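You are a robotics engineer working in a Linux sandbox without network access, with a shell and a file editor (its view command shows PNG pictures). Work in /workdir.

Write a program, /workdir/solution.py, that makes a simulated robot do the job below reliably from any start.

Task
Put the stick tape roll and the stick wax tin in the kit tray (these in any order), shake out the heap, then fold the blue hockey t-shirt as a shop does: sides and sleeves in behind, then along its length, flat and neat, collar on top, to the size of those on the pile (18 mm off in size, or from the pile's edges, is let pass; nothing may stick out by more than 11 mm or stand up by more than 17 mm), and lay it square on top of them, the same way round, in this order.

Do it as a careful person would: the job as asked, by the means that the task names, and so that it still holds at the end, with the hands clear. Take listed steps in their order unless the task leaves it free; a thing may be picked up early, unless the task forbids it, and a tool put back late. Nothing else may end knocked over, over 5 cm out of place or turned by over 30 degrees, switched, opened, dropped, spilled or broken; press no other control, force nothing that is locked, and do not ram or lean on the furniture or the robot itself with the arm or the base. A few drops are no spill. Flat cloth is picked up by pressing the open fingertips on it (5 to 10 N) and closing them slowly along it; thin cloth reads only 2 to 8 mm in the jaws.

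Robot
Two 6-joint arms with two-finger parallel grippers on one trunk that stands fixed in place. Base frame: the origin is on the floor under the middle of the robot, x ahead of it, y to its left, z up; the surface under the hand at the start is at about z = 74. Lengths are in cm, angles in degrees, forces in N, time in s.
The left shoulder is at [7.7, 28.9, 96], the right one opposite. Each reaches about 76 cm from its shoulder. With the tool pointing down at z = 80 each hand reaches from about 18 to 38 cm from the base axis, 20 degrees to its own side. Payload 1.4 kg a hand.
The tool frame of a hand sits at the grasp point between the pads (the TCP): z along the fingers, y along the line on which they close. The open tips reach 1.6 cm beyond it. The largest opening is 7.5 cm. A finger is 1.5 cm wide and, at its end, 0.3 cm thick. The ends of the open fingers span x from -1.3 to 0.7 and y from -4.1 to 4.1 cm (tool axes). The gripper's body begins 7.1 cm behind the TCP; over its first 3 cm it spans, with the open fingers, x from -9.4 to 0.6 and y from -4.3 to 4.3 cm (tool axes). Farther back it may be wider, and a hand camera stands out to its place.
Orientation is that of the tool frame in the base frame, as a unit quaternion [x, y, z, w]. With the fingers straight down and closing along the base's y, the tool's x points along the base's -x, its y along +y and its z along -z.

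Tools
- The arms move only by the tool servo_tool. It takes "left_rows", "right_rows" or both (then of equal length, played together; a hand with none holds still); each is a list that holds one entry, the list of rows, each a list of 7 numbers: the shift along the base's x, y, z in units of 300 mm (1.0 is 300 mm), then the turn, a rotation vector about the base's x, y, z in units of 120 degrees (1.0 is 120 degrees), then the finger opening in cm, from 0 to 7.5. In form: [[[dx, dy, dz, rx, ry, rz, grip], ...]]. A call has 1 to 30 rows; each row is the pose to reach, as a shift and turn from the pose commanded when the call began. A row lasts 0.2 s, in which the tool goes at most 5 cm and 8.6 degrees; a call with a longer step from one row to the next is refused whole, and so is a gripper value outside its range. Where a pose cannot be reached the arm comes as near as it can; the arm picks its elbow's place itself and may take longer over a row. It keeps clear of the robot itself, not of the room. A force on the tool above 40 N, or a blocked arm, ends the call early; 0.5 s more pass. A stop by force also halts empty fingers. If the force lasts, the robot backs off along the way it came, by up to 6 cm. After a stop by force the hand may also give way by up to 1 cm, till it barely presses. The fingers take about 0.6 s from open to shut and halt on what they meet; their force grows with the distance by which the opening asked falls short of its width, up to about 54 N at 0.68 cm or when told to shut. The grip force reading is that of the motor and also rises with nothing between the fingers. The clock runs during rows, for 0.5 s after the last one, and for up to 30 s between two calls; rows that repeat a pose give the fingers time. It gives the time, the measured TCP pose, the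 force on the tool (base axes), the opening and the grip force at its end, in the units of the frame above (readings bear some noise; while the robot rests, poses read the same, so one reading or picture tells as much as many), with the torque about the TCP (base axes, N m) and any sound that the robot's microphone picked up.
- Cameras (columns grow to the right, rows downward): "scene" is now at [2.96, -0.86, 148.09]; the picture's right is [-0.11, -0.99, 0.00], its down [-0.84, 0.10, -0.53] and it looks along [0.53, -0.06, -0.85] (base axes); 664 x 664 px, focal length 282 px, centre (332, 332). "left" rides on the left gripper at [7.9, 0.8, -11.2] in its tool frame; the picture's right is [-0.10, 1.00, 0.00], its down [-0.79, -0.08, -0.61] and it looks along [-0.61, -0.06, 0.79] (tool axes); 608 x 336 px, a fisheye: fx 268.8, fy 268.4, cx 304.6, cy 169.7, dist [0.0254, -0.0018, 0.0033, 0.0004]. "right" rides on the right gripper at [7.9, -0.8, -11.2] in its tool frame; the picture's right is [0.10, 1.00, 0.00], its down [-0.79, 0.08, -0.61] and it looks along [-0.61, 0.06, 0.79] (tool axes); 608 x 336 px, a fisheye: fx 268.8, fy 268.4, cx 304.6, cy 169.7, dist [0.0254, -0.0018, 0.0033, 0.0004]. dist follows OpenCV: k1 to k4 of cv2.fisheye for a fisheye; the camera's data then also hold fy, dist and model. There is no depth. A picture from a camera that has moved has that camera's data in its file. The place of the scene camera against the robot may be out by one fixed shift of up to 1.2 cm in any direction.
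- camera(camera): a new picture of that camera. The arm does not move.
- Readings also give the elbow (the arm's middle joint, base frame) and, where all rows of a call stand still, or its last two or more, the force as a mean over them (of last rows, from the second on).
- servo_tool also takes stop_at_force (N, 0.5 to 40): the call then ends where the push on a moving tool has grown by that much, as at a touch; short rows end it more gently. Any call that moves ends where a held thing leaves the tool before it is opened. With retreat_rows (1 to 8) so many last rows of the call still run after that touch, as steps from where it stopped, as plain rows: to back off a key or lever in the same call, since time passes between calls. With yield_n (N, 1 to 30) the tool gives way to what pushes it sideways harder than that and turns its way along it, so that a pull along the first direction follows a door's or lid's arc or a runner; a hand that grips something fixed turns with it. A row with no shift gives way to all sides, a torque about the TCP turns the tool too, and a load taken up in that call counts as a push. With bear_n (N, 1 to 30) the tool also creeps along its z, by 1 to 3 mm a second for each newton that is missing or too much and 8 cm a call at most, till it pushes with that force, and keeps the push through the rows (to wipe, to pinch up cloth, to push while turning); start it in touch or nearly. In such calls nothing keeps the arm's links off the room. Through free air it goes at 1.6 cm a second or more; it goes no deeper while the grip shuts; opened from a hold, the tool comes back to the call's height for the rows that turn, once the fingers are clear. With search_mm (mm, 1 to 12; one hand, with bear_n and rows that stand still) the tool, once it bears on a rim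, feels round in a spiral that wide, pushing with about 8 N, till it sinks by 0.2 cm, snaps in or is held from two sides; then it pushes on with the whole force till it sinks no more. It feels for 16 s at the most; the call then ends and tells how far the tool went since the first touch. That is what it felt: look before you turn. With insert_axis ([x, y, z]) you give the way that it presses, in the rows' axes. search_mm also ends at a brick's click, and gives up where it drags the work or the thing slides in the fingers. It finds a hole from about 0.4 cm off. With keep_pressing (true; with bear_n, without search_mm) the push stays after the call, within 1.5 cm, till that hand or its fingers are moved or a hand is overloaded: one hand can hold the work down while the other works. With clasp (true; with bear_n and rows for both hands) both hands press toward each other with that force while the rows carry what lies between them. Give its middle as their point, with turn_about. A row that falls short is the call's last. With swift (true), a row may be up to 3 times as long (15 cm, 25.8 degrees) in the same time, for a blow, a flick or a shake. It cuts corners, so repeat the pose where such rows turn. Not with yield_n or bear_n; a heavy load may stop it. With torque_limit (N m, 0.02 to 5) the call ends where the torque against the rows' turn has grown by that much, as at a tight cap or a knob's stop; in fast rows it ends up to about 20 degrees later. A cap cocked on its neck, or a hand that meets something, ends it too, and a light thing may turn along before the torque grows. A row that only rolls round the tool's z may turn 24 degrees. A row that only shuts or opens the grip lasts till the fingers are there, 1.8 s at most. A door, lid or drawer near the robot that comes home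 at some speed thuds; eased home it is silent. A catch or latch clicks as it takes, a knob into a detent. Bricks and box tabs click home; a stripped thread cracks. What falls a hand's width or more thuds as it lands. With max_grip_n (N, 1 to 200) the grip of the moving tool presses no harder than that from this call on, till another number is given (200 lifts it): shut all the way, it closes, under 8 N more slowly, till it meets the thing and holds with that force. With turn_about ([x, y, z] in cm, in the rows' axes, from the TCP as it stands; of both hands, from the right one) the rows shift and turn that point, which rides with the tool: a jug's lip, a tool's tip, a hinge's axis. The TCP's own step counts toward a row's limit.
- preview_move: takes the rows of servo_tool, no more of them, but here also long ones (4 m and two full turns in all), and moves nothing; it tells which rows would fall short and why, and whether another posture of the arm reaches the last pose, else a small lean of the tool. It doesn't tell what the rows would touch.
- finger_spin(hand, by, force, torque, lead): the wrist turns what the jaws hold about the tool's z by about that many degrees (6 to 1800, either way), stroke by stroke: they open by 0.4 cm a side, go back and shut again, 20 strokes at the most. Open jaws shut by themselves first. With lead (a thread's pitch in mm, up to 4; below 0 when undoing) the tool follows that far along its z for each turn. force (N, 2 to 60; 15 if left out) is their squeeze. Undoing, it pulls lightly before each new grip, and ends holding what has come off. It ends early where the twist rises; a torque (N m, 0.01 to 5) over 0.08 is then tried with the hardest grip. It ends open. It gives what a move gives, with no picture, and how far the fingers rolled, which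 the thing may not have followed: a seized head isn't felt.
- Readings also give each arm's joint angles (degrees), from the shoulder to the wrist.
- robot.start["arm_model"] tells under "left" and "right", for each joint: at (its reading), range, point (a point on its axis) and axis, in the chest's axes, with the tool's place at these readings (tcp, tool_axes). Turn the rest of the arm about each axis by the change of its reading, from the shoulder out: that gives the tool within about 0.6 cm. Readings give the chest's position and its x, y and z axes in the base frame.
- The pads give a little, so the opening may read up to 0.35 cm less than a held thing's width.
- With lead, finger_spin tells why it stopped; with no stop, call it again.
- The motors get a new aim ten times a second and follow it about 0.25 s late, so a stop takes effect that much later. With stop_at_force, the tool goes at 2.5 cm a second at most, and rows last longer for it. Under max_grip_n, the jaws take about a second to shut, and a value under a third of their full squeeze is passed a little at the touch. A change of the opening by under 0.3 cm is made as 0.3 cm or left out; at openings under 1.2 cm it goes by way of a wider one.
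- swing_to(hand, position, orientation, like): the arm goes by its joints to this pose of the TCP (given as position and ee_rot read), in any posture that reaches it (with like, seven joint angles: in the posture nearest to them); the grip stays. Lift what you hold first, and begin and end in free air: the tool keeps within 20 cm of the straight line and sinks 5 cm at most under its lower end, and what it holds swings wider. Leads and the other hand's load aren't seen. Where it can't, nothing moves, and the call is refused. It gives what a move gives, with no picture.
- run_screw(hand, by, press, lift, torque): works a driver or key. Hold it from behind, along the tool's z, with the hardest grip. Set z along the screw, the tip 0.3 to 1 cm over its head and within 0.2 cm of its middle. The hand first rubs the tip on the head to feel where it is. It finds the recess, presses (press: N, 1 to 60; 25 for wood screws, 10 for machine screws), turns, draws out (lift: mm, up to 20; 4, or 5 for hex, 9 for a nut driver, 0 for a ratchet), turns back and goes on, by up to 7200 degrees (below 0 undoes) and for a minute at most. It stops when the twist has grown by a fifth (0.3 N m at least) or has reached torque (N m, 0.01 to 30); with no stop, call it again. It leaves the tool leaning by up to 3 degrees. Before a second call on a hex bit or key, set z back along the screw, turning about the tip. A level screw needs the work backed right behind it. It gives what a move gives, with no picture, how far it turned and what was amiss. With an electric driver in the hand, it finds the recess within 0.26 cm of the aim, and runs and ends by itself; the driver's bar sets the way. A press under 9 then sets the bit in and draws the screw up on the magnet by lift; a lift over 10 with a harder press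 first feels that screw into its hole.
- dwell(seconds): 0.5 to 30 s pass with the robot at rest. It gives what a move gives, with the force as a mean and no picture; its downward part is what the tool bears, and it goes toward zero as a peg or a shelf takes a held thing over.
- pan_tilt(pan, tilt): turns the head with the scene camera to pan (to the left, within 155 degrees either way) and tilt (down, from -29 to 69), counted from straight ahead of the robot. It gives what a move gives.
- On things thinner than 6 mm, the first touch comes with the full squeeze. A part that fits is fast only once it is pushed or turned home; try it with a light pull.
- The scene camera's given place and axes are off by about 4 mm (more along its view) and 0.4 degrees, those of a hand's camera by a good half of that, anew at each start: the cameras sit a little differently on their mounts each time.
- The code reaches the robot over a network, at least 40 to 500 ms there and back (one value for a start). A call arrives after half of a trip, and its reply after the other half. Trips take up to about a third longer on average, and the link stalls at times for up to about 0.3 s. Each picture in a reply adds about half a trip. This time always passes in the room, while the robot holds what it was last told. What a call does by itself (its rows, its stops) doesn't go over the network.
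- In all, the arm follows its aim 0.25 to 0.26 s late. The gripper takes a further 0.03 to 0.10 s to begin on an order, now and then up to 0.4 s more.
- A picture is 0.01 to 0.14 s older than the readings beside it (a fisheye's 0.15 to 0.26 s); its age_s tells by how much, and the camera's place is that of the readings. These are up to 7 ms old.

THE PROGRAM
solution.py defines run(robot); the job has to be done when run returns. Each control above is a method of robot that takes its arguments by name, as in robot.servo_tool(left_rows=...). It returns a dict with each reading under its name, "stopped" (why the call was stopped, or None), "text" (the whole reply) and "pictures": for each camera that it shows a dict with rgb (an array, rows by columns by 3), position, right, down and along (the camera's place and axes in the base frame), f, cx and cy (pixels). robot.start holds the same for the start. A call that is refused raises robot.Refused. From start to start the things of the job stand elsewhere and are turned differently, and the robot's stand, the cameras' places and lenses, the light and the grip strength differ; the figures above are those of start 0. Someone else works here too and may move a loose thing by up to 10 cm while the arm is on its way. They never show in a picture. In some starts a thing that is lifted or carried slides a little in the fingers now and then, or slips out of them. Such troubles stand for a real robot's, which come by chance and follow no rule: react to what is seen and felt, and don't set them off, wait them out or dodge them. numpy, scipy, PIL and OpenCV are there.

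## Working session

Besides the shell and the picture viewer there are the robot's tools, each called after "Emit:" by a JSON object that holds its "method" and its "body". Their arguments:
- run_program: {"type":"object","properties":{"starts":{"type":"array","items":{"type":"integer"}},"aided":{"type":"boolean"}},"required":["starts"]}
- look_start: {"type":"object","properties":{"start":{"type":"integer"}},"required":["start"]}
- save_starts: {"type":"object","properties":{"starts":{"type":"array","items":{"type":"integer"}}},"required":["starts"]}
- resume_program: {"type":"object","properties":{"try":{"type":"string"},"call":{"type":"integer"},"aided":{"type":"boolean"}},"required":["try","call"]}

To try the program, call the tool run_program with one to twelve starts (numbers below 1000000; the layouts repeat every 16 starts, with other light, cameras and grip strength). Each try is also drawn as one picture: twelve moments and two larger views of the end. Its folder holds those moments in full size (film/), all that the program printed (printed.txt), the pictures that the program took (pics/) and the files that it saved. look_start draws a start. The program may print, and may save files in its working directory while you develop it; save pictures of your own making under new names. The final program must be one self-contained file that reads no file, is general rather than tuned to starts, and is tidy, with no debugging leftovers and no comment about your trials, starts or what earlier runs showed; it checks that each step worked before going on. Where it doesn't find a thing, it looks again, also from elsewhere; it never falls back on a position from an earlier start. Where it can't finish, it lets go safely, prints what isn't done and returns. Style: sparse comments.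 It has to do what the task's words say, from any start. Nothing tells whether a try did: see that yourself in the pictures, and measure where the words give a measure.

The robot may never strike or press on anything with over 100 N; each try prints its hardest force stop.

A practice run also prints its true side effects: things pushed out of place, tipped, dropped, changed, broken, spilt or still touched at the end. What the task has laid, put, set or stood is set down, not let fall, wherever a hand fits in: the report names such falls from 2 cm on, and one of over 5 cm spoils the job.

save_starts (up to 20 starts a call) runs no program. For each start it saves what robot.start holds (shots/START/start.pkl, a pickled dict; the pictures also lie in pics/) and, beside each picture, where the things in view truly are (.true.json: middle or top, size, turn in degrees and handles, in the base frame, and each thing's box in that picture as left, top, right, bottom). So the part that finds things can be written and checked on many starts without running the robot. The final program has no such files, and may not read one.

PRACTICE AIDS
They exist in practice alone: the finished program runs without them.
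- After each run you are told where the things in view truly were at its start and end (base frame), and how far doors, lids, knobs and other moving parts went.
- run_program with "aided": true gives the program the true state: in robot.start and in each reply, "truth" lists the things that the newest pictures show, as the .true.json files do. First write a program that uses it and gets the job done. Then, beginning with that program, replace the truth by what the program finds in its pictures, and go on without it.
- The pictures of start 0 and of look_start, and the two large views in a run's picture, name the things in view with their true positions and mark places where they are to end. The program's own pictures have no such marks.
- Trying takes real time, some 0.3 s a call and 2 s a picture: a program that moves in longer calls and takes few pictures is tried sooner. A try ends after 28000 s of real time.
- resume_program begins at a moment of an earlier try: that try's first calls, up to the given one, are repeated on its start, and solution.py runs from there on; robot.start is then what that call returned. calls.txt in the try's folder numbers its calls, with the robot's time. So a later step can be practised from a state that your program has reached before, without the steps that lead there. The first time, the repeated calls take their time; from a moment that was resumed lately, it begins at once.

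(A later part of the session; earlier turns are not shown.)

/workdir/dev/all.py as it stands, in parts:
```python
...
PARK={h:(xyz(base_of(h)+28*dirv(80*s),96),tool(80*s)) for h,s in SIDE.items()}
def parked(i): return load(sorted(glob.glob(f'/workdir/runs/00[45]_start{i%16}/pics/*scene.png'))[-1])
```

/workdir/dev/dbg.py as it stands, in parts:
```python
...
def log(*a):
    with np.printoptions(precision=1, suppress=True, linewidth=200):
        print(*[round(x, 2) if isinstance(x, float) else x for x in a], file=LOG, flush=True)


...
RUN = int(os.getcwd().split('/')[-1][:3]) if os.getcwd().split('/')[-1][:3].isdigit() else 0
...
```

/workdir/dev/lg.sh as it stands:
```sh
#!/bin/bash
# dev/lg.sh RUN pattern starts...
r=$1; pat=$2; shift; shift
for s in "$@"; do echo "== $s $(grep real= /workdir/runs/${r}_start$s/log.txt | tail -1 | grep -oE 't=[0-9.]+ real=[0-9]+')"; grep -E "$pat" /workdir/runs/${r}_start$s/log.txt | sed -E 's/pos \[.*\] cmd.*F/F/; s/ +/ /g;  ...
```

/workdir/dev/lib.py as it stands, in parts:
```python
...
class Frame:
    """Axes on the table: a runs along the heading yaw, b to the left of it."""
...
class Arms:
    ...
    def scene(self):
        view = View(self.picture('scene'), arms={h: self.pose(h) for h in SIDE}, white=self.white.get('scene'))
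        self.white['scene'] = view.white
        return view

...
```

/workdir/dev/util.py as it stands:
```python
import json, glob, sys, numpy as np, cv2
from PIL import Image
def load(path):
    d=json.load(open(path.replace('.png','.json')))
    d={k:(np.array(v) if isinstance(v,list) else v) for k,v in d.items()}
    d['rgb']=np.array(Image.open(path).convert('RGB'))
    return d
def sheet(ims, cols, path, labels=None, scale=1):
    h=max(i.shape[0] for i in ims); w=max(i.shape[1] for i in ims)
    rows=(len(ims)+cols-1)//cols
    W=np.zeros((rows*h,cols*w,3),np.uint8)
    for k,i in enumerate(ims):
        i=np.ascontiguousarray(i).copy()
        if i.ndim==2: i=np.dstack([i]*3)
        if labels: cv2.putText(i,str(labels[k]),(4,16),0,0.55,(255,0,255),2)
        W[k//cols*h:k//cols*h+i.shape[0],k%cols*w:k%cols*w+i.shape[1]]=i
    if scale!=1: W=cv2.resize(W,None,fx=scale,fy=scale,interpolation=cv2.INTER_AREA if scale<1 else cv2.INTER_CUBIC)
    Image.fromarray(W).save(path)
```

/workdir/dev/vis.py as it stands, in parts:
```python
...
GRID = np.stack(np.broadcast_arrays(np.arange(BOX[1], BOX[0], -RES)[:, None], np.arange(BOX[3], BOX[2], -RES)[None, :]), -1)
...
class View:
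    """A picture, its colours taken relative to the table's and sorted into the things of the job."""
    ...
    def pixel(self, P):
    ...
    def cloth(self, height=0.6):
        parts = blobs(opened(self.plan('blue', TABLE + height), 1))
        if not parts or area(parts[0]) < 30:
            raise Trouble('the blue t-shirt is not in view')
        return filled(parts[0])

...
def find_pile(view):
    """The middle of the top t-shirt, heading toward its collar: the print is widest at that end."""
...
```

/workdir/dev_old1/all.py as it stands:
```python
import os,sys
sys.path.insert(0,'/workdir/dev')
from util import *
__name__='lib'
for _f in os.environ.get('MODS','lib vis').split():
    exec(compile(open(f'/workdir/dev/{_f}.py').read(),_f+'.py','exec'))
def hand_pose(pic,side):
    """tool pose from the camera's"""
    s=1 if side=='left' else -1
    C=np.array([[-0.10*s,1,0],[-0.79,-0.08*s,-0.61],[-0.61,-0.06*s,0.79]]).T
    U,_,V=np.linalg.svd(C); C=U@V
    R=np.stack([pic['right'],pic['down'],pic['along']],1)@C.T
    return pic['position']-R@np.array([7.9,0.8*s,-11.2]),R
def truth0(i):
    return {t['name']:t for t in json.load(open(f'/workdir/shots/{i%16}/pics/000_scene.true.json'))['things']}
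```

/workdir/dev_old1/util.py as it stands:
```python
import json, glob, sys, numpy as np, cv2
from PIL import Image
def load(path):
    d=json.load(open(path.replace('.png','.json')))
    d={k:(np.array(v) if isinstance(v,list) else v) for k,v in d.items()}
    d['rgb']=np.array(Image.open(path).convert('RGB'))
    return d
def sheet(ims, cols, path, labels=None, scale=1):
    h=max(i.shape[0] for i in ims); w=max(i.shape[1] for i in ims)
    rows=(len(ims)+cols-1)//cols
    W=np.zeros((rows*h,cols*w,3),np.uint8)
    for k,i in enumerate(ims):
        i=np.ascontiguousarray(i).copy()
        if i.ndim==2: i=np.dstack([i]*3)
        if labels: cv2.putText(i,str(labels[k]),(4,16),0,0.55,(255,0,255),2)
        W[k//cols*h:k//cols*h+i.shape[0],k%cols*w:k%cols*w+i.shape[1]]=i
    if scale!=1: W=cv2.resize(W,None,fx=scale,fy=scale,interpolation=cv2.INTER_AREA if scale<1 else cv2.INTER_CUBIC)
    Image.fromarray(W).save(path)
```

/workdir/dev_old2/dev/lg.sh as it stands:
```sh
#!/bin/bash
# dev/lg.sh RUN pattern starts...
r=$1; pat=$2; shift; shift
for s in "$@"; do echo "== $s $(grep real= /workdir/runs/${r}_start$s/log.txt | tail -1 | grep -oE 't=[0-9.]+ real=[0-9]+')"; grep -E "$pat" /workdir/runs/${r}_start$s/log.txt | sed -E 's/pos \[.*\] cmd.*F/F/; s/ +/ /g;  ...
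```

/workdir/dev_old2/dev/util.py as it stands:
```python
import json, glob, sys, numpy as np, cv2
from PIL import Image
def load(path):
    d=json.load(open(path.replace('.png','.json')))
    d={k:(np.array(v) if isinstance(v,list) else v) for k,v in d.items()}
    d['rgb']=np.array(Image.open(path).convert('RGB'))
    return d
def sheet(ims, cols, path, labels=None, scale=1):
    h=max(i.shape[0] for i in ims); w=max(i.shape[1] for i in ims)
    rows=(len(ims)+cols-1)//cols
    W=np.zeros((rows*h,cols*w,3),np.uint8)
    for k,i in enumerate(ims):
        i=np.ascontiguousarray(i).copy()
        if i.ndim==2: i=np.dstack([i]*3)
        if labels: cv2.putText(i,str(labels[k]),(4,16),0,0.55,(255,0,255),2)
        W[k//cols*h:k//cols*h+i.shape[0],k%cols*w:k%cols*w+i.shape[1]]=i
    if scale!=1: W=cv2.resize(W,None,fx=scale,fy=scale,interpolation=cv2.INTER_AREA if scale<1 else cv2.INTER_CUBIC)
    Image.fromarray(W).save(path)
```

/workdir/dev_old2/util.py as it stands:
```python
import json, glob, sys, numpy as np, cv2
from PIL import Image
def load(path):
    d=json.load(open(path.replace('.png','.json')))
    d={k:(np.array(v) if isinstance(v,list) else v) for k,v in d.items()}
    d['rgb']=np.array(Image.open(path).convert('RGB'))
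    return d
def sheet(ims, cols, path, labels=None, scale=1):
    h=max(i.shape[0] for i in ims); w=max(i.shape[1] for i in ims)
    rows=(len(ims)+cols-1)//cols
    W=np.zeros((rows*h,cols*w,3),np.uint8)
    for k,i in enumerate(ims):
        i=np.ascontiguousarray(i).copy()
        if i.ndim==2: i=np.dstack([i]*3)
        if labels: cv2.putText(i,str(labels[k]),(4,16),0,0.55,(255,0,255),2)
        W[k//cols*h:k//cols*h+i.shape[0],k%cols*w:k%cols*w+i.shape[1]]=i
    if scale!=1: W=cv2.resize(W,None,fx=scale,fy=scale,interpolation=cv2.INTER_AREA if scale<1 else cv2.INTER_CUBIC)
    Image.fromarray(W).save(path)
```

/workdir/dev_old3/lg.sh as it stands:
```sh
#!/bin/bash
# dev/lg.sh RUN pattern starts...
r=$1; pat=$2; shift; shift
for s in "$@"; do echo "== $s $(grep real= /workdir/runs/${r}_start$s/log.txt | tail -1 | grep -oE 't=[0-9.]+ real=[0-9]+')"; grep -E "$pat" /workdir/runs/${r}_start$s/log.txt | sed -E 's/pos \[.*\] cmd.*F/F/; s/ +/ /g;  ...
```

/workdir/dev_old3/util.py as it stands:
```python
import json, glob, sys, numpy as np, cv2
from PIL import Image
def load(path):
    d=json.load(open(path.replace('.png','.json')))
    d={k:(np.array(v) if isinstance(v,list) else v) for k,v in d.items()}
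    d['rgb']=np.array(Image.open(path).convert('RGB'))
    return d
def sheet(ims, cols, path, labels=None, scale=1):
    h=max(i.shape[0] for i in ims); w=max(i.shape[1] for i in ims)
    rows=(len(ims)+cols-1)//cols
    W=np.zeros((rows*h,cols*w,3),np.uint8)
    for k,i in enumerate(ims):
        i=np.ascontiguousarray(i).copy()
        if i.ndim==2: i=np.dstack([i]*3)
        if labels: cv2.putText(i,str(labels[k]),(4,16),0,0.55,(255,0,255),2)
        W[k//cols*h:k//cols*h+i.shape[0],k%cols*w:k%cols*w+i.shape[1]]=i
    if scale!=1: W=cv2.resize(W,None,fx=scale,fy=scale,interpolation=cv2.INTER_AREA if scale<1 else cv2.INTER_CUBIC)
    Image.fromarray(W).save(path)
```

View /workdir/v/a.png

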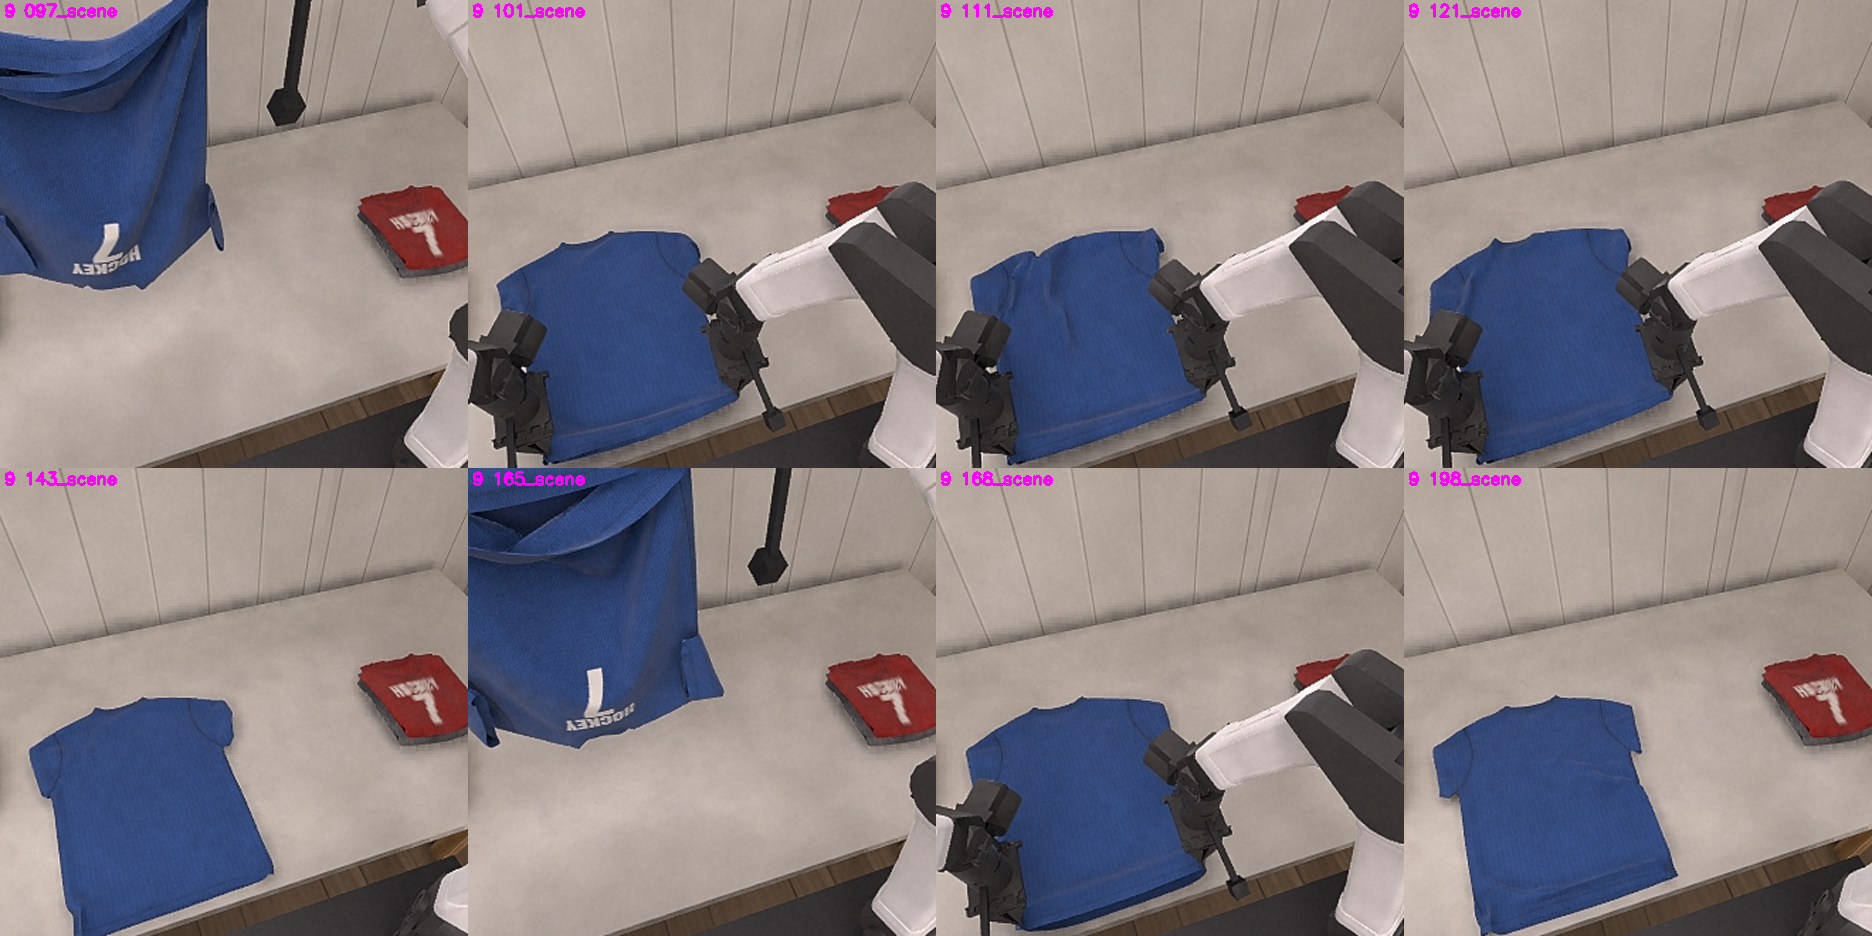

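```bash
cd /workdir; cat dev/fin.py; W=200 dev/lg.sh 022 '!|Error|TROUBLE|MISS|place|FIT|flap|first|OBLONG|pull|HEM|sights|PACKET|TOW|TRIM|END|MARK|DONE|File|PTS (end|packet|down)|^ ?\[' 2 3
```

```text
"""python3 dev/fin.py run_dirs... : last scene pictures round the pile, raw zoom and plan"""
import sys
exec(open('/workdir/dev/all.py').read())
ims=[];labs=[]
for d in sys.argv[1:]:
    fs=sorted(glob.glob(d+'/pics/*scene.png')); i=int(d.split('start')[-1].split('_')[0].strip('/'))
    P=find_pile(View(parked(i),arms=PARK))
    for f in [fs[k] for k in eval(os.environ.get('PICK','[-5,-4,-2,-1]'))]:
        p=load(f); V=View.__new__(View); V.pic=p
        a,b=np.meshgrid(np.arange(19,-19,-0.125),np.arange(19,-19,-0.125),indexing='ij')
        uv=V.pixel(P(a,b,float(os.environ.get('H',5.3)))).astype(np.float32)
        im=cv2.remap(p['rgb'],uv[...,0],uv[...,1],cv2.INTER_CUBIC)
        cv2.rectangle(im,(int(152-10.2*8),int(152-11.7*8)),(int(152+10.2*8),int(152+11.7*8)),(0,255,0),1)
        ims.append(im); labs.append(d.split('/')[-1][:3]+' '+str(i)+' '+f.split('/')[-1][:3])
sheet(ims,int(os.environ.get('COLS',4)),'/workdir/v/a.png',labs)
== 2 t=304.0 real=3154
TROUBLE the tape roll is not where it was
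FIT 0 [ 22.6 -17.6] 0.0 0.24
MARK fold_first_side 63
place [23.6 -3.2] 1.0 ('left', 'right') 21.15 without the tray 17.8
 flap left held 3.18 14.82 aim 8.5 flap 5.4 wide -0.58 hem 4.2 tip [27.9 0.8 76.7] floor 0.43 pitch 0.0
 flap right held 33.79 21.2 aim 8.7 flap 9.3 wide 1.7 hem 4.2 tip [57.8 -2.1 77.8] floor 0.95 pitch 11.41
 flap left held 3.18 14.82 aim 8.5 flap 4.4 wide 0.42 hem 2.85 tip [26.8 2.1 76.2] floor 0.43 pitch 0.0
 flap right held 33.79 21.2 aim 8.7 flap 11.1 wide -0.1 hem 2.85 tip [56.8 -5.3 76.5] floor 0.95 pitch 11.41
OBLONG [23.3 -5.3] -9.18 44.85 print 0.19 
 [[-14.2 -13.9 -13.5 -13.1 -12.6 -12.2 -16.5 -18.4 -19.2]
 [ 13.2 13.4 13.6 13.7 14.2 14.2 15.9 17.1 18.3]] [[27.4 27.3 27. 26.8 26.9 26.4 32.5 35.5 37.5]]
FIT 1 [22.9 -1.9] -3.25 0.58 [9.50, 9.70]
MARK fold_second_side 92
 first [ 9.4 9.5 9.6 9.2 9.1 8.8 8.7 8.6 8.6 8.2 8.8 9.4 10.1 10.6 11. 7.5] [9.2 9.7]
MISS0 t=125.8 real=786 left tip [ 28. -22.1 75.7] cmd [ 28. -22.1 75.7] F [0.0, -1.1, 8.3] w 0.0 gf 33.0 
MISS5 t=137.2 real=912 left tip [ 28. -22. 75.7] cmd [ 28. -22. 75.7] F [-1.1, 1.0, 12.6] w 0.0 gf 41.3 
MISS-5 t=148.6 real=1047 left tip [ 28.1 -22.5 75.6] cmd [ 28.1 -22.5 75.6] F [0.6, 1.6, 9.0] w 0.0 gf 40.9 
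 flap left held 7.49 14.03 aim 9.2 flap 4.85 wide -1.52 hem 8.7 tip [ 30.4 -12.1 76.6] floor 1.2 pitch -3.44
 flap right held 34.15 21.26 aim 9.7 flap 9.9 wide 0.16 hem 8.7 tip [56.7 -5.5 76.1] floor -0.08 pitch 24.58
 flap left held 7.49 14.03 aim 9.2 flap 3.85 wide -0.52 hem 7.85 tip [ 29.7 -14.5 77.3] floor 1.2 pitch -4.56
 flap right held 34.15 21.26 aim 9.7 flap 9.9 wide 0.16 hem 7.85 tip [56.5 -5.2 75.7] floor -0.08 pitch 25.9
OBLONG [21.7 -6. ] 3.15 45.94 print 0.0 
 [[ -9.7 -10.3 -7.5 -7.7 -8.3 -8.8 -9.5 -10.3 -11. ]
 [ 8.8 8.8 8.8 8.8 9.1 9.3 9.6 9.8 10.1]] [[18.5 19.1 16.3 16.5 17.3 18. 19. 20.1 21.1]]
MARK fold_strip 149
pull 8 (2, np.float64(0.06))
OBLONG [21.5 -5.8] 1.1 37.44 print 0.0 
 [[ -8.6 -8.1 -8.5 -9. -9.1 -9.4 -9.7 -10.3 -10.6]
 [ 8.2 8.4 8.6 9. 8.9 9.6 10. 10.2 10.4]] [[16.8 16.5 17. 18. 18. 19. 19.8 20.5 21. ]]
MARK fold_strip 156
pull 0 (10, np.float64(0.3))
HEM draw 10 [20.4 -5.2] 1.1 span 9.41 341.38
HEM [24.3 -5.4] 4.16
 sights left 8.0 1.2 [9.5 9.3]
 sights right 6.0 -0.5 [ 9.1 -10. ]
 sights left 5.25 0.9 [ 6.4 10. ]
 sights right 6.7 0.3 [ 8.3 -8.8]
 PTS down t=258 hR(31.1,-16.5,74.3) hL(21.6,-2.4,75.9) sL(34.1,-1.9,74.9) sR(31.3,-5.4,74.4) nk(29.7,-4.8,78.7) top 80.9
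OBLONG [43.5 -5. ] 182.84 22.83 print 61.94 
 [[ -9.6 -10. -10.1 -10.5 -10.6 -10.7 -10.6 -10.7 -10.6]
 [ 9.4 9.8 10.2 10.5 10.7 11.1 11. 11.1 9.5]] [[19.1 19.8 20.3 21. 21.3 21.8 21.6 21.8 20.1]]
MARK stack 190
 PTS packet t=267 hR(31.2,-16.6,74.5) hL(21.6,-2.5,75.8) sL(34.1,-1.9,74.9) sR(31.3,-5.5,74.5) nk(21.7,-6.5,74.8) top 79.0
PACKET [43.4 -5. ] 183.07 [22.8 21. ] print 60.5 pile [ 43.6 -65.4] 16.67 
 [[ -9.6 -10. -10.3 -10.5 -10.6 -10.7 -10.6 -10.7 -10.6]
 [ 9.5 9.8 10.2 10.5 10.7 11.1 11. 11.3 9.5]]
TOW 32 guess [18.8 25. ] 53.08 seen [20.5 28. ] 53.52 cover 0.89
TOW 15 guess [12.5 9.1] 18.08 seen [13.7 9.1] 15.4 cover 0.79
TOW 7 guess [6.5 3.6] 1.49 seen [8.1 3. ] 3.18 cover 0.75
TOW 0 guess [ 0.5 -0.6] -3.5 seen [0.3 1.3] -1.75 cover 0.84
TRIM [ 0.7 -0.5] seen [-0.2 1.1] 2.12 cover 0.85
 PTS end t=310 hR(44.2,-53.6,76.5) hL(54.0,-66.6,79.3) sL(41.6,-68.7,79.1) sR(44.5,-64.6,78.6) nk(52.9,-62.8,78.7) top 82.9
END [-0.7 1.2] -0.38 0.89
DONE True
== 3 t=268.1 real=2265
FIT 0 [ 28.5 -22.7] -1.25 0.2
MARK fold_first_side 47
place [25.5 -1. ] -11.0 ('left', 'right') 41.68 without the tray 30.08
OBLONG [ 28.5 -22.7] -0.82 47.27 print 3.31 
 [[-17.9 -17.9 -18. -17.9 -17.9 -22.5 -25.2 -27.1 -20. ]
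 [ 18.1 17.9 18. 17.8 17.9 22. 24.8 27.4 20.7]] [[36. 35.8 36. 35.8 35.8 44.5 50. 54.5 40.8]]
FIT 1 [ 28.4 -22.7] -1.25 0.22 [18.10, 24.40]
FIT 0 [ 28.5 -22.7] -1.25 0.2
MARK fold_first_side 63
place [22.5 0.5] -1.0 ('left', 'right') 30.07 without the tray 30.07
 flap left held 2.67 14.38 aim 8.5 flap 4.65 wide -0.27 hem 3.45 tip [25.6 6.3 76.4] floor 0.15 pitch -5.22
 flap right held 34.73 21.59 aim 8.7 flap 9.25 wide 2.14 hem 3.45 tip [57.6 0.2 77.9] floor 0.23 pitch 11.23
 flap left held 2.67 14.38 aim 8.5 flap 4.1 wide 0.28 hem 2.7 tip [25.1 6.9 76.2] floor 0.15 pitch -6.96
 flap right held 34.73 21.59 aim 8.7 flap 11.3 wide 0.09 hem 2.7 tip [56.7 -3.9 75.3] floor 0.23 pitch 11.23
OBLONG [25.7 -3.4] -9.04 42.61 print 0.12 
 [[-13.8 -13.4 -13. -12.6 -12.1 -11.5 -16.8 -18.5 -16.3]
 [ 12.8 13. 13.1 13.3 13.5 14.1 15.1 16.2 16.9]] [[26.6 26.4 26.1 25.9 25.6 25.6 31.9 34.7 33.2]]
FIT 1 [22. 0.3] -2.0 0.33 [9.00, 8.00]
MARK fold_second_side 91
 first [8.6 9.2 9.1 8.7 8.6 8.2 8. 7.7 7.6 7.5 7.4 8. 8.2 8.6 8.7 8.5] [ 9.7 11.4]
 flap left held 3.04 15.74 aim 9.7 flap 3.1 wide 1.44 hem 3.25 tip [25.4 -5.6 76.4] floor 0.43 pitch -5.98
 flap right held 34.31 21.63 aim 11.4 flap 7.7 wide 1.03 hem 3.25 tip [54.9 -5.4 75.4] floor -0.05 pitch 21.7
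 flap left held 3.04 15.74 aim 9.7 flap 4.45 wide 0.09 hem 2.95 tip [25.3 -2.7 76.2] floor 0.43 pitch -5.98
 flap right held 34.31 21.63 aim 11.4 flap 9.65 wide -0.92 hem 2.95 tip [56.2 -2.8 76.8] floor -0.05 pitch 21.7
OBLONG [25.9 -0.5] -4.72 43.47 print 0.06 
 [[ -8.6 -9. -9.4 -9.6 -9.7 -9.8 -10. -10.2 -10.1]
 [ 9.2 9.3 9.2 9. 9.4 9.7 9.8 10.4 10.5]] [[17.8 18.4 18.6 18.6 19.1 19.5 19.8 20.6 20.6]]
MARK fold_strip 115
pull 10 (4, np.float64(0.22))
OBLONG [26.3 -0.6] -4.8 32.81 print 0.0 
 [[ -9.6 -9.6 -9.6 -9.8 -9.6 -10. -10. -10.3 -10.5]
 [ 9.5 9.5 9.8 9.8 9.8 10.1 10.1 10.1 10.3]] [[19.1 19.1 19.4 19.6 19.4 20.1 20.1 20.4 20.8]]
MARK fold_strip 122
pull 0 (14, np.float64(0.66))
HEM draw 14 [24.5 -0.5] -4.8 span 8.0 349.56
HEM [28.3 -2.9] -2.83
 sights left 8.4 0.4 [9.3 8.4]
 sights right 7.85 1.0 [ 9.3 -8.3]
 sights left 4.3 1.1 [5.8 7.9]
 sights right 5.25 1.0 [ 6.6 -8.4]
 PTS down t=202 hR(25.4,-4.0,74.9) hL(25.5,3.3,74.7) sL(32.7,-5.2,75.4) sR(34.3,-4.0,74.6) nk(32.5,-0.1,77.8) top 79.0
OBLONG [46. -4.1] 176.51 22.08 print 25.88 
 [[-10.8 -10.4 -10.5 -10.6 -10.7 -10.9 -10.7 -10.8 -9.7]
 [ 10.1 10.2 10.6 11.2 11.3 11.2 11.3 10.2 9.1]] [[20.8 20.6 21.1 21.8 22.1 22.1 22.1 21. 18.8]]
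MARK stack 154
 PTS packet t=211 hR(25.4,-4.0,75.0) hL(25.4,3.3,74.7) sL(32.7,-5.1,75.5) sR(34.3,-4.0,74.6) nk(31.9,0.3,77.1) top 80.2
PACKET [46. -4.1] 176.72 [22.1 21.1] print 25.19 pile [ 49.3 -68. ] 4.3 
 [[-10.7 -10.4 -10.5 -10.6 -10.8 -10.9 -10.8 -10.9 -9.8]
 [ 10.1 10.2 10.6 11.2 11.3 11.2 11.3 10.2 9.3]]
TOW 32 guess [16.7 26.8] 67.83 seen [20. 24.6] 63.64 cover 0.87
TOW 15 guess [12.7 8.9] 21.56 seen [12.3 8.5] 14.06 cover 0.77
TOW 7 guess [6.5 3.2] 6.36 seen [6.5 3.2] 6.36 cover 0.5
TOW 0 guess [ 0.4 -0.6] -3.5 seen [2.6 0.3] -4.0 cover 0.88
 PTS end t=248 hR(61.5,-63.2,78.8) hL(61.3,-70.7,79.0) sL(54.1,-62.6,79.6) sR(52.5,-64.1,78.7) nk(63.8,-68.3,79.1) top 82.3
END [2. 0.4] -4.13 0.95
DONE True
```

```bash
cd /workdir; cat dev/v2.py; for s in 2 3 4 12 1 15; do ls runs/022_start$s/pics/*right.png | tail -2 | tr '\n' ' '; echo; done; python3 - <<'E'
import glob,sys,cv2,numpy as np
sys.path.insert(0,'/workdir/dev')
from util import *
ims=[];labs=[]
for s in (2,3,4,12,1,15):
    fs=sorted(glob.glob(f'/workdir/runs/022_start{s}/pics/*right.png'))
    ims.append(load(fs[-1])['rgb']); labs.append(f'{s} '+fs[-1][-13:])
sheet(ims,3,'/workdir/v/a.png',labs)
E
```

```text
"""python3 dev/v2.py cols files..."""
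import sys; sys.path.insert(0,'/workdir/dev')
from util import *
import os
fs=[g for f in sys.argv[2:] for g in sorted(glob.glob(f if f.endswith('png') else 'runs/'+f.split(':')[0]+'/pics/'+f.split(':')[1]+'*.png'))]
k=float(os.environ.get('K',0.8))
sheet([cv2.resize(load(f)['rgb'][:270,50:560],None,fx=k,fy=k,interpolation=cv2.INTER_AREA if k<1 else cv2.INTER_CUBIC) for f in fs],int(sys.argv[1]),'/workdir/v/b.png',[f.split('start')[1].split('/')[0]+' '+f.split('/')[-1][:-4] for f in fs])
runs/022_start2/pics/242_right.png runs/022_start2/pics/247_right.png 
runs/022_start3/pics/198_right.png runs/022_start3/pics/203_right.png 
runs/022_start4/pics/205_right.png runs/022_start4/pics/210_right.png 
runs/022_start12/pics/204_right.png runs/022_start12/pics/209_right.png 
runs/022_start1/pics/213_right.png runs/022_start1/pics/218_right.png 
runs/022_start15/pics/224_right.png runs/022_start15/pics/229_right.png 
```

View /workdir/v/a.png

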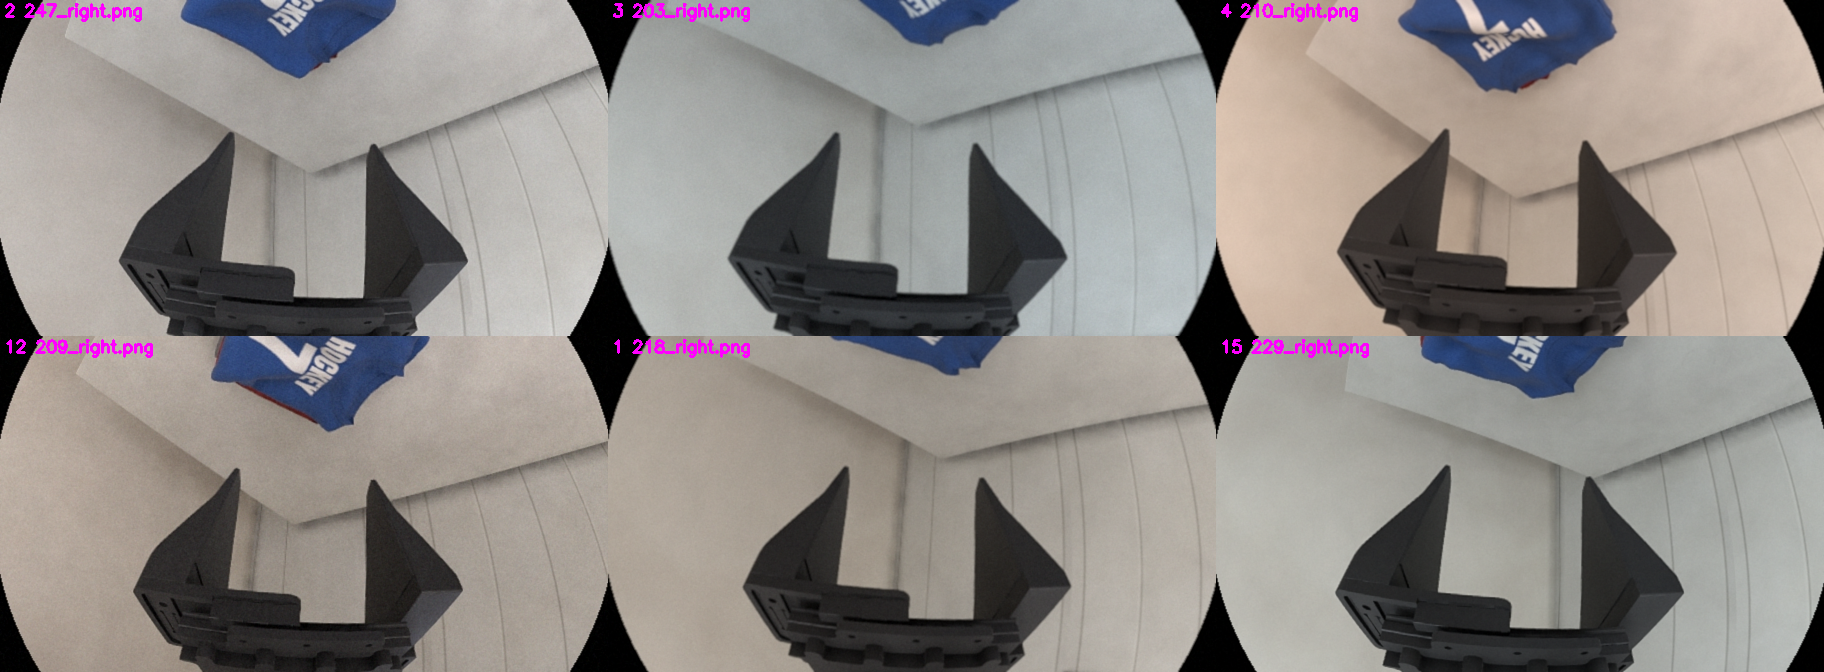

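```bash
cd /workdir; ls runs/022_start3 runs/022_start3/film; python3 - <<'E'
import glob,sys,cv2,numpy as np
sys.path.insert(0,'/workdir/dev')
from util import *
for s in (2,3,4,12,1,15):
    fs=sorted(glob.glob(f'/workdir/runs/022_start{s}/pics/*.png'))
    print(s,[f.split('/')[-1][:-4] for f in fs[-22:]])
E
```

```text
runs/022_start3:
calls.txt
film
film.png
log.txt
mark_115.pkl
mark_122.pkl
mark_154.pkl
mark_47.pkl
mark_63.pkl
mark_91.pkl
pics
printed.txt
solution.py

runs/022_start3/film:
00_0s.png
01_21s.png
02_30s.png
03_52s.png
04_73s.png
05_108s.png
06_149s.png
07_195s.png
08_211s.png
09_242s.png
10_255s.png
11_274s.png
2 ['195_right', '198_right', '202_right', '205_scene', '208_left', '209_right', '211_left', '212_right', '213_scene', '216_scene', '218_scene', '220_right', '223_right', '226_right', '233_scene', '235_scene', '237_scene', '239_scene', '241_scene', '242_right', '245_scene', '247_right']
3 ['165_scene', '168_left', '169_right', '171_left', '172_right', '173_scene', '176_scene', '178_scene', '181_right', '184_right', '191_scene', '193_scene', '195_scene', '197_scene', '198_right', '201_scene', '203_right', '206_scene', '207_scene', '210_left', '213_left', '221_scene']
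4 ['173_right', '175_left', '176_right', '177_scene', '180_scene', '182_scene', '184_right', '187_right', '194_scene', '196_scene', '198_scene', '200_scene', '202_scene', '204_scene', '205_right', '208_scene', '210_right', '213_scene', '214_scene', '217_left', '220_left', '228_scene']
12 ['172_right', '174_left', '175_right', '176_scene', '179_scene', '181_scene', '183_right', '186_right', '193_scene', '195_scene', '197_scene', '199_scene', '201_scene', '203_scene', '204_right', '207_scene', '209_right', '212_scene', '213_scene', '216_left', '219_left', '227_scene']
1 ['190_right', '194_right', '202_scene', '204_scene', '206_scene', '208_scene', '210_scene', '212_scene', '213_right', '216_scene', '218_right', '221_scene', '222_scene', '225_left', '228_left', '231_left', '234_left', '239_scene', '240_scene', '243_left', '246_left', '254_scene']
15 ['189_left', '190_right', '192_left', '193_right', '194_scene', '197_scene', '199_scene', '202_right', '205_right', '209_right', '217_scene', '219_scene', '221_scene', '223_scene', '224_right', '227_scene', '229_right', '232_scene', '233_scene', '236_left', '239_left', '247_scene']
```

```bash
cd /workdir; cat > dev/fin2.py <<'E'
"""python3 dev/fin2.py RUN starts... : per start: strip, packet (plan), on the pile (raw zoom, plan)"""
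import sys,re
exec(open('/workdir/dev/all.py').read())
ims=[];labs=[]
run=sys.argv[1]
for s in sys.argv[2:]:
    d=f'/workdir/runs/{run}_start{s}'
    fs=sorted(glob.glob(d+'/pics/*scene.png')); num=[int(f.split('/')[-1][:3]) for f in fs]
    txt=open(d+'/log.txt').read()
    marks=re.findall(r'MARK (\w+) (\d+)',txt)
    def at(name):
        ns=[int(n) for k,n in marks if k==name]
        return fs[min(range(len(fs)),key=lambda i:abs(num[i]-ns[-1]))] if ns else None
    for name,box in (('fold_second_side',None),('fold_strip',None),('stack',None)):
        f=at(name)
        if f is None: ims.append(np.zeros((2,2,3),np.uint8)); labs.append(''); continue
        p=load(f); V=View(p); m=V.cloth(0.6); c=GRID[m].mean(0); r=28 if name!='stack' else 19
        a,b=np.meshgrid(np.linspace(r,-r,304),np.linspace(r,-r,304),indexing='ij')
        uv=V.pixel(Frame(c,0)(a,b,0.8)).astype(np.float32)
        ims.append(cv2.remap(p['rgb'],uv[...,0],uv[...,1],cv2.INTER_CUBIC)); labs.append(f'{s} {name} '+f.split('/')[-1][:3])
    p=load(fs[-1]); V=View(p); P=find_pile(View(parked(int(s)%16),arms=PARK))
    uv=V.pixel(P(0,0,5)); x,y=int(uv[0]),int(uv[1])
    ims.append(cv2.resize(p['rgb'][y-65:y+65,x-65:x+65],(304,304),interpolation=cv2.INTER_CUBIC)); labs.append('end')
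    a,b=np.meshgrid(np.arange(19,-19,-0.125),np.arange(19,-19,-0.125),indexing='ij')
    uv=V.pixel(P(a,b,5.3)).astype(np.float32)
    im=cv2.remap(p['rgb'],uv[...,0],uv[...,1],cv2.INTER_CUBIC)
    cv2.rectangle(im,(int(152-10.2*8),int(152-11.7*8)),(int(152+10.2*8),int(152+11.7*8)),(0,255,0),1)
    ims.append(im); labs.append('')
sheet(ims,5,'/workdir/v/a.png',labs)
E
python3 dev/fin2.py 022 2 3 4 12 1 15
```

```text
(no output)
```

View /workdir/v/a.png

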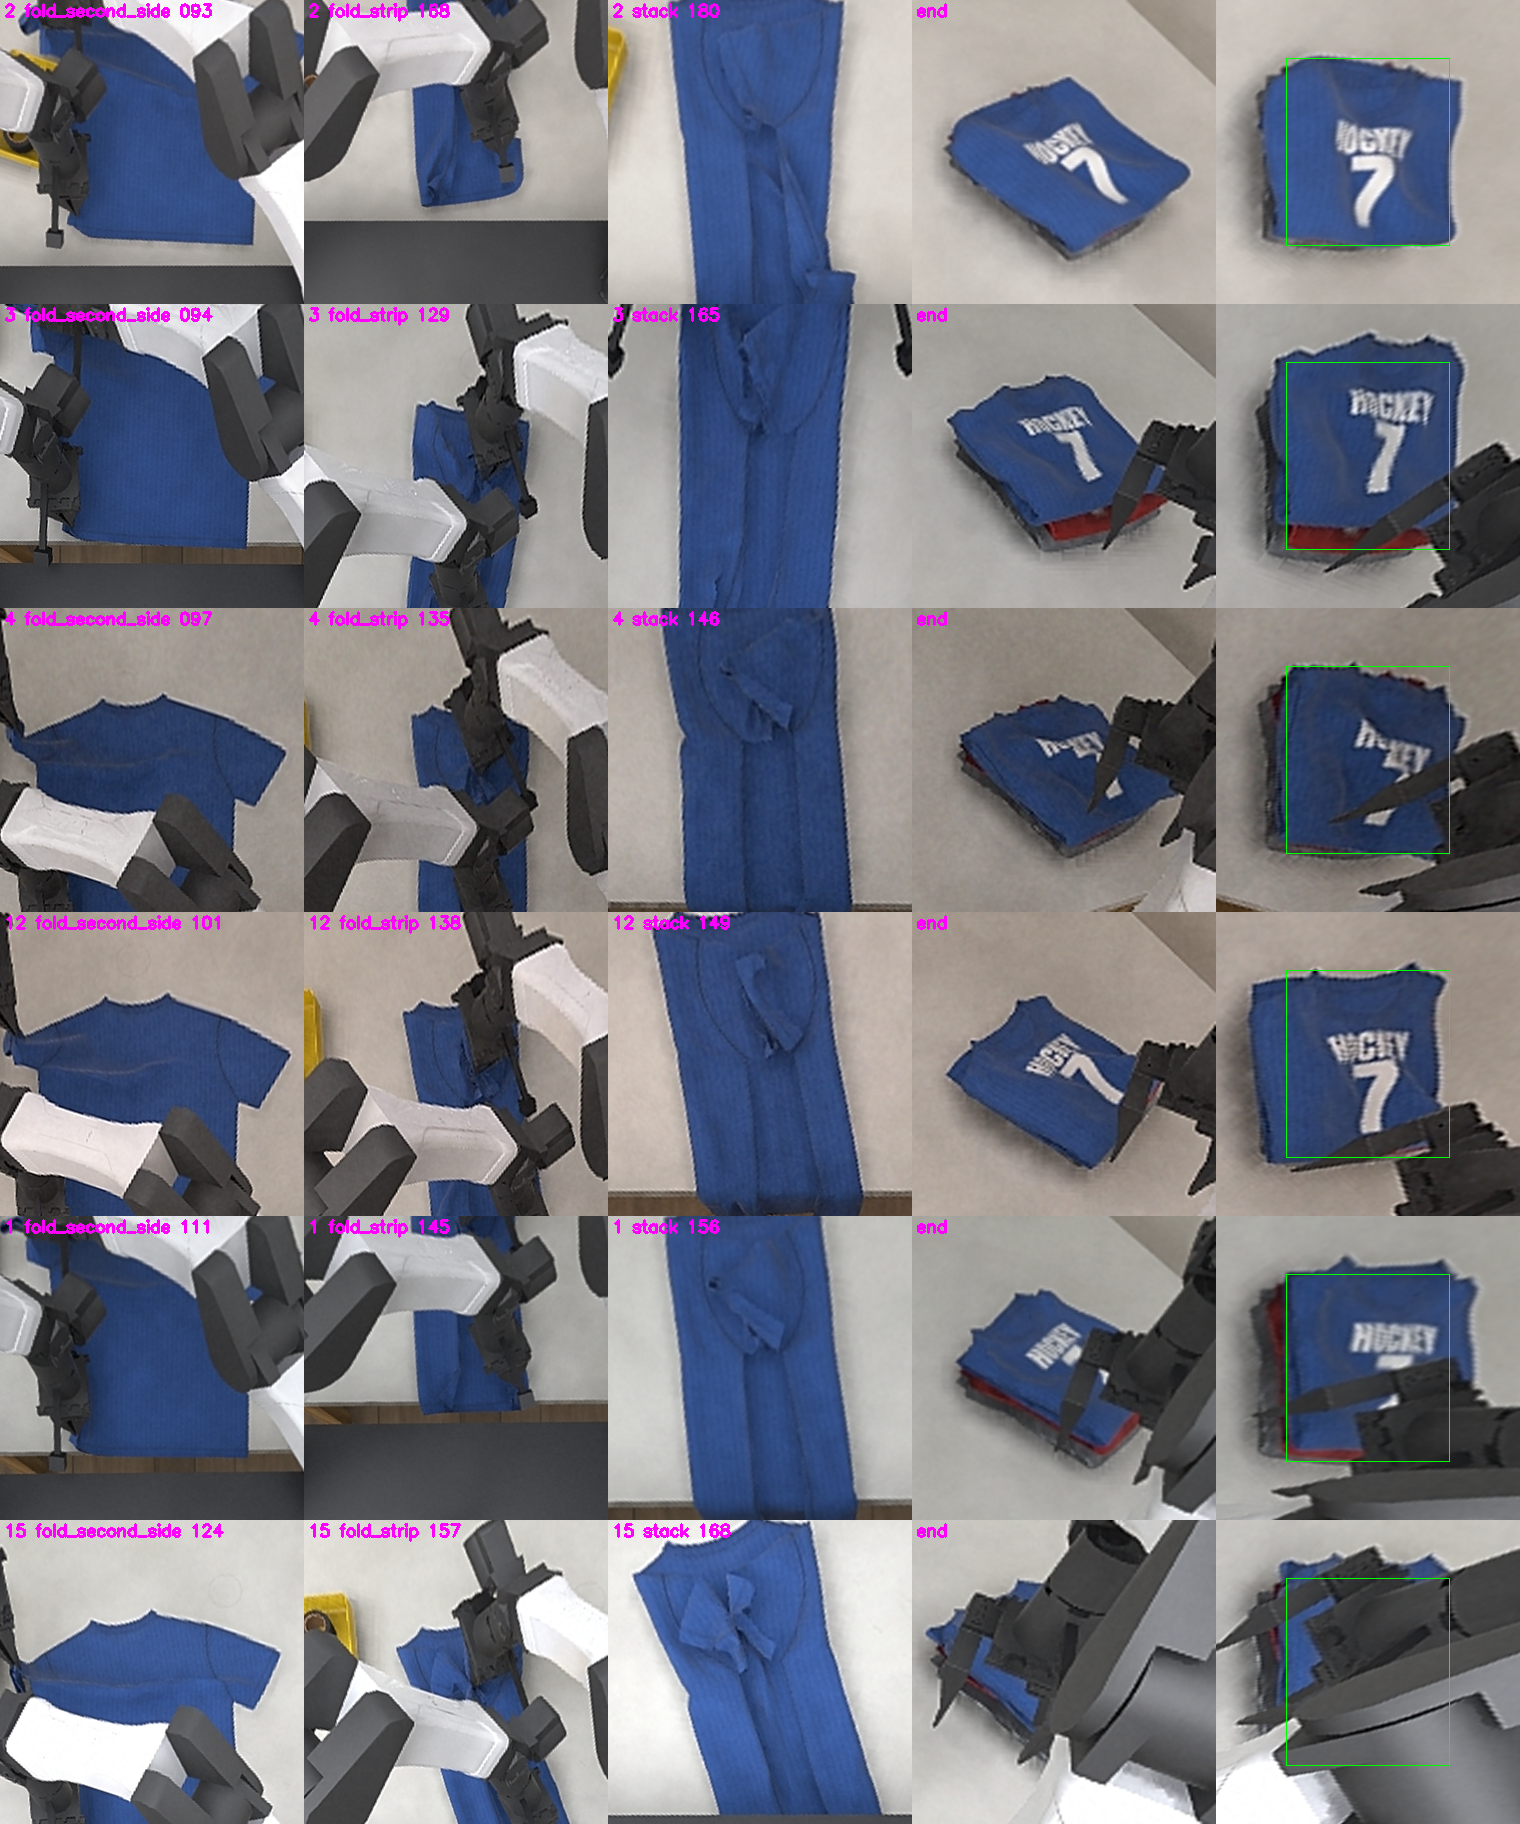

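```bash
cd /workdir; cat > /tmp/f3.py <<'E'
import sys,re
exec(open('/workdir/dev/all.py').read())
ims=[];labs=[]
for s in (2,3,4,12,1,15):
    d=f'/workdir/runs/022_start{s}'
    al=[f for f in sorted(glob.glob(d+'/pics/*.png')) if '/000_' not in f]
    r=[i for i,f in enumerate(al) if 'right' in f]
    end=al[r[-1]-1]
    # packet: last run of right pictures before the tow scenes
    i=r[-2]-1
    while 'scene' in al[i]: i-=1
    lastpinch=i
    while 'scene' not in al[i]: i-=1
    pk=al[i]; down=al[i-2]
    p=load(pk); V=View(p); m=V.cloth(0.6); c=GRID[m].mean(0); R=19
    a,b=np.meshgrid(np.linspace(R,-R,304),np.linspace(R,-R,304),indexing='ij')
    uv=V.pixel(Frame(c,0)(a,b,1.2)).astype(np.float32)
    ims.append(cv2.remap(p['rgb'],uv[...,0],uv[...,1],cv2.INTER_CUBIC)); labs.append(f'{s} '+pk.split('/')[-1][:3])
    ims.append(cv2.resize(load(al[lastpinch])['rgb'][:300,150:450],(304,304))); labs.append('pinch')
    ims.append(cv2.resize(load(al[r[-2]])['rgb'][:300,150:450],(304,304))); labs.append('hold')
    p=load(end); V=View(p); P=find_pile(View(parked(int(s)%16),arms=PARK))
    uv=V.pixel(P(0,0,5)); x,y=int(uv[0]),int(uv[1])
    ims.append(cv2.resize(p['rgb'][y-65:y+65,x-65:x+65],(304,304),interpolation=cv2.INTER_CUBIC)); labs.append('end')
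    a,b=np.meshgrid(np.arange(19,-19,-0.125),np.arange(19,-19,-0.125),indexing='ij')
    uv=V.pixel(P(a,b,5.3)).astype(np.float32)
    im=cv2.remap(p['rgb'],uv[...,0],uv[...,1],cv2.INTER_CUBIC)
    cv2.rectangle(im,(int(152-10.2*8),int(152-11.7*8)),(int(152+10.2*8),int(152+11.7*8)),(0,255,0),1)
    ims.append(im); labs.append('')
sheet(ims,5,'/workdir/v/a.png',labs)
E
python3 /tmp/f3.py;  W=200 dev/lg.sh 022 '!|Error|TROUBLE|MISS|PACKET|TOW|TRIM|END|File|PTS (end|packet)' 4 12 1 15
```

```text
== 4 t=322.8 real=3020
 PTS packet t=248 hR(29.3,-8.1,75.5) hL(27.8,-1.6,76.0) sL(33.8,-7.4,75.6) sR(36.5,-5.9,74.5) nk(33.6,-1.1,76.2) top 79.9
PACKET [49. -0.6] 187.21 [22.5 21.9] print 31.25 pile [ 42.3 -61.7] 13.7 
TOW 32 guess [18.7 25.5] 42.69 seen [19.4 26.6] 44.69 cover 0.7
TOW 15 guess [11.9 9.7] 15.9 seen [11.7 9.7] 18.4 cover 0.63
TOW 7 guess [6.3 3.7] 7.72 seen [6.7 5.8] 11.59 cover 0.7
TOW 0 guess [ 0.5 -0.5] -3.5 seen [ 0.4 -0.1] 2.25 cover 0.8
TRIM [-0.6 0.3] seen [ 0. -0.] 2.69 cover 0.76
TRIM [-0.5 0.3] seen [-0.3 0.1] 0.06 cover 0.77
 PTS end t=300 hR(51.8,-57.4,79.0) hL(51.9,-64.8,79.7) sL(46.9,-58.7,80.4) sR(44.6,-60.0,78.8) nk(53.5,-64.4,79.8) top 83.2
END [-0.5 0.1] -4.19 0.8
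== 12 t=304.0 real=2837
 ! None [('left hand ', "row 2 (row 2: the arm would meet the robot's body; short by 0.0 cm and 0.0 degrees)")]
 ! None [('left hand ', "row 2 (row 2: the arm would meet the robot's body; short by 0.0 cm and 0.0 degrees)")]
 PTS packet t=241 hR(27.8,-11.2,75.0) hL(26.2,-4.4,75.5) sL(35.0,-7.5,74.5) sR(38.6,-6.8,74.5) nk(31.8,-2.9,76.6) top 78.7
PACKET [47.5 -2.3] 191.97 [22.8 21.8] print 41.31 pile [ 47.3 -62.3] 23.25 
TOW 32 guess [19.6 25.7] 41.0 seen [21. 27.8] 39.0 cover 0.77
TOW 15 guess [12. 9.5] 13.06 seen [13.4 7.6] 13.38 cover 0.77
TOW 7 guess [5.9 4. ] -8.11 seen [7.6 5.3] -4.05 cover 0.69
TOW 0 guess [ 0.5 -0.6] -3.5 seen [-0.1 2.5] -0.81 cover 0.84
TRIM [ 1.2 -0.5] seen [-0.5 2.3] -0.06 cover 0.86
TRIM [ 1.1 -0.4] seen [-0.5 2. ] 2.62 cover 0.86
 PTS end t=283 hR(54.4,-50.9,79.1) hL(56.6,-58.3,79.0) sL(47.1,-56.3,78.7) sR(44.5,-58.0,78.6) nk(57.3,-57.4,79.0) top 82.4
END [-0.5 2.6] 3.56 0.93
== 1 t=354.9 real=3045
 PTS packet t=258 hR(28.4,-9.8,75.1) hL(27.7,-4.3,75.3) sL(34.4,-9.0,75.2) sR(34.8,-2.8,74.9) nk(32.0,-3.6,76.9) top 80.8
PACKET [49.4 -2.6] 189.53 [22.3 20.5] print 47.56 pile [ 46.1 -72.4] 26.05 
TOW 32 guess [23. 22.6] 33.77 seen [22.3 22.8] 33.77 cover 0.88
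TOW 15 guess [13. 8.5] 14.47 seen [13.3 7.9] 7.41 cover 0.9
TOW 7 guess [6.6 3.4] -0.63 seen [7.4 2.5] -3.13 cover 0.81
TOW 0 guess [ 0.4 -0.6] -3.5 seen [0.9 0.2] -9.44 cover 0.94
TRIM [ 1.4 -0.9] seen [ 0.9 -0.7] 0.06 cover 0.95
TRIM [-0.6 0.3] seen [ 0.9 -0.7] 0.56 cover 0.94
 PTS end t=312 hR(54.3,-65.0,79.0) hL(56.9,-70.0,79.1) sL(48.7,-67.7,79.4) sR(50.1,-73.4,79.0) nk(57.8,-69.5,79.2) top 81.6
END [ 1.1 -0.8] 0.12 0.98
 ! None [('left hand ', "row 3 (row 3: the arm can't take that pose from this posture; short by 1.3 cm and 0.0 degrees)")]
 ! None [('left hand ', "row 1 (row 1: the arm can't take that pose from this posture; short by 0.7 cm and 0.0 degrees)")]
 ! None [('left hand ', "row 1 (row 1: the arm can't take that pose from this posture; short by 0.7 cm and 0.0 degrees)")]
 ! None [('left hand ', "row 1 (row 1: the arm can't take that pose from this posture; short by 0.7 cm and 0.0 degrees)")]
 ! None [('left hand ', "row 1 (row 1: the arm can't take that pose from this posture; short by 0.8 cm and 0.0 degrees)")]
TROUBLE a finger came down on the tray
== 15 t=351.6 real=3308
 ! None [('right hand ', "row 3 (row 3: the arm would meet the robot's body; short by 0.3 cm and 4.0 degrees)")]
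MISS0 t=139.8 real=674 left tip [ 52.1 -10.2 74.6] cmd [ 52. -10.2 74.5] F [-2.7, 1.9, 7.2] w 0.0 gf 41.5 
 PTS packet t=278 hR(26.2,-2.6,75.3) hL(24.9,1.7,75.5) sL(31.7,12.3,74.5) sR(38.3,-1.9,76.3) nk(27.0,1.3,78.1) top 79.4
PACKET [45.3 6. ] 195.63 [22.8 22.5] print 57.31 pile [ 36.5 -80.7] 11.03 
TOW 32 guess [21.9 25.5] 40.63 seen [20.7 27.1] 55.13 cover 0.74
TOW 15 guess [12.3 8.8] 16.89 seen [9.8 8.6] 20.45 cover 0.69
TOW 7 guess [7. 3.3] 20.73 seen [7. 3.3] 20.73 cover 0.43
TOW 0 guess [ 0.5 -0.6] -3.5 seen [ 1.1 -0.7] -4.75 cover 0.73
 PTS end t=328 hR(48.7,-76.6,79.0) hL(49.5,-80.4,79.7) sL(41.2,-89.6,78.5) sR(36.9,-74.7,79.8) nk(50.3,-80.0,80.0) top 82.3
END [ 2.4 -0.3] -4.25 0.82
```

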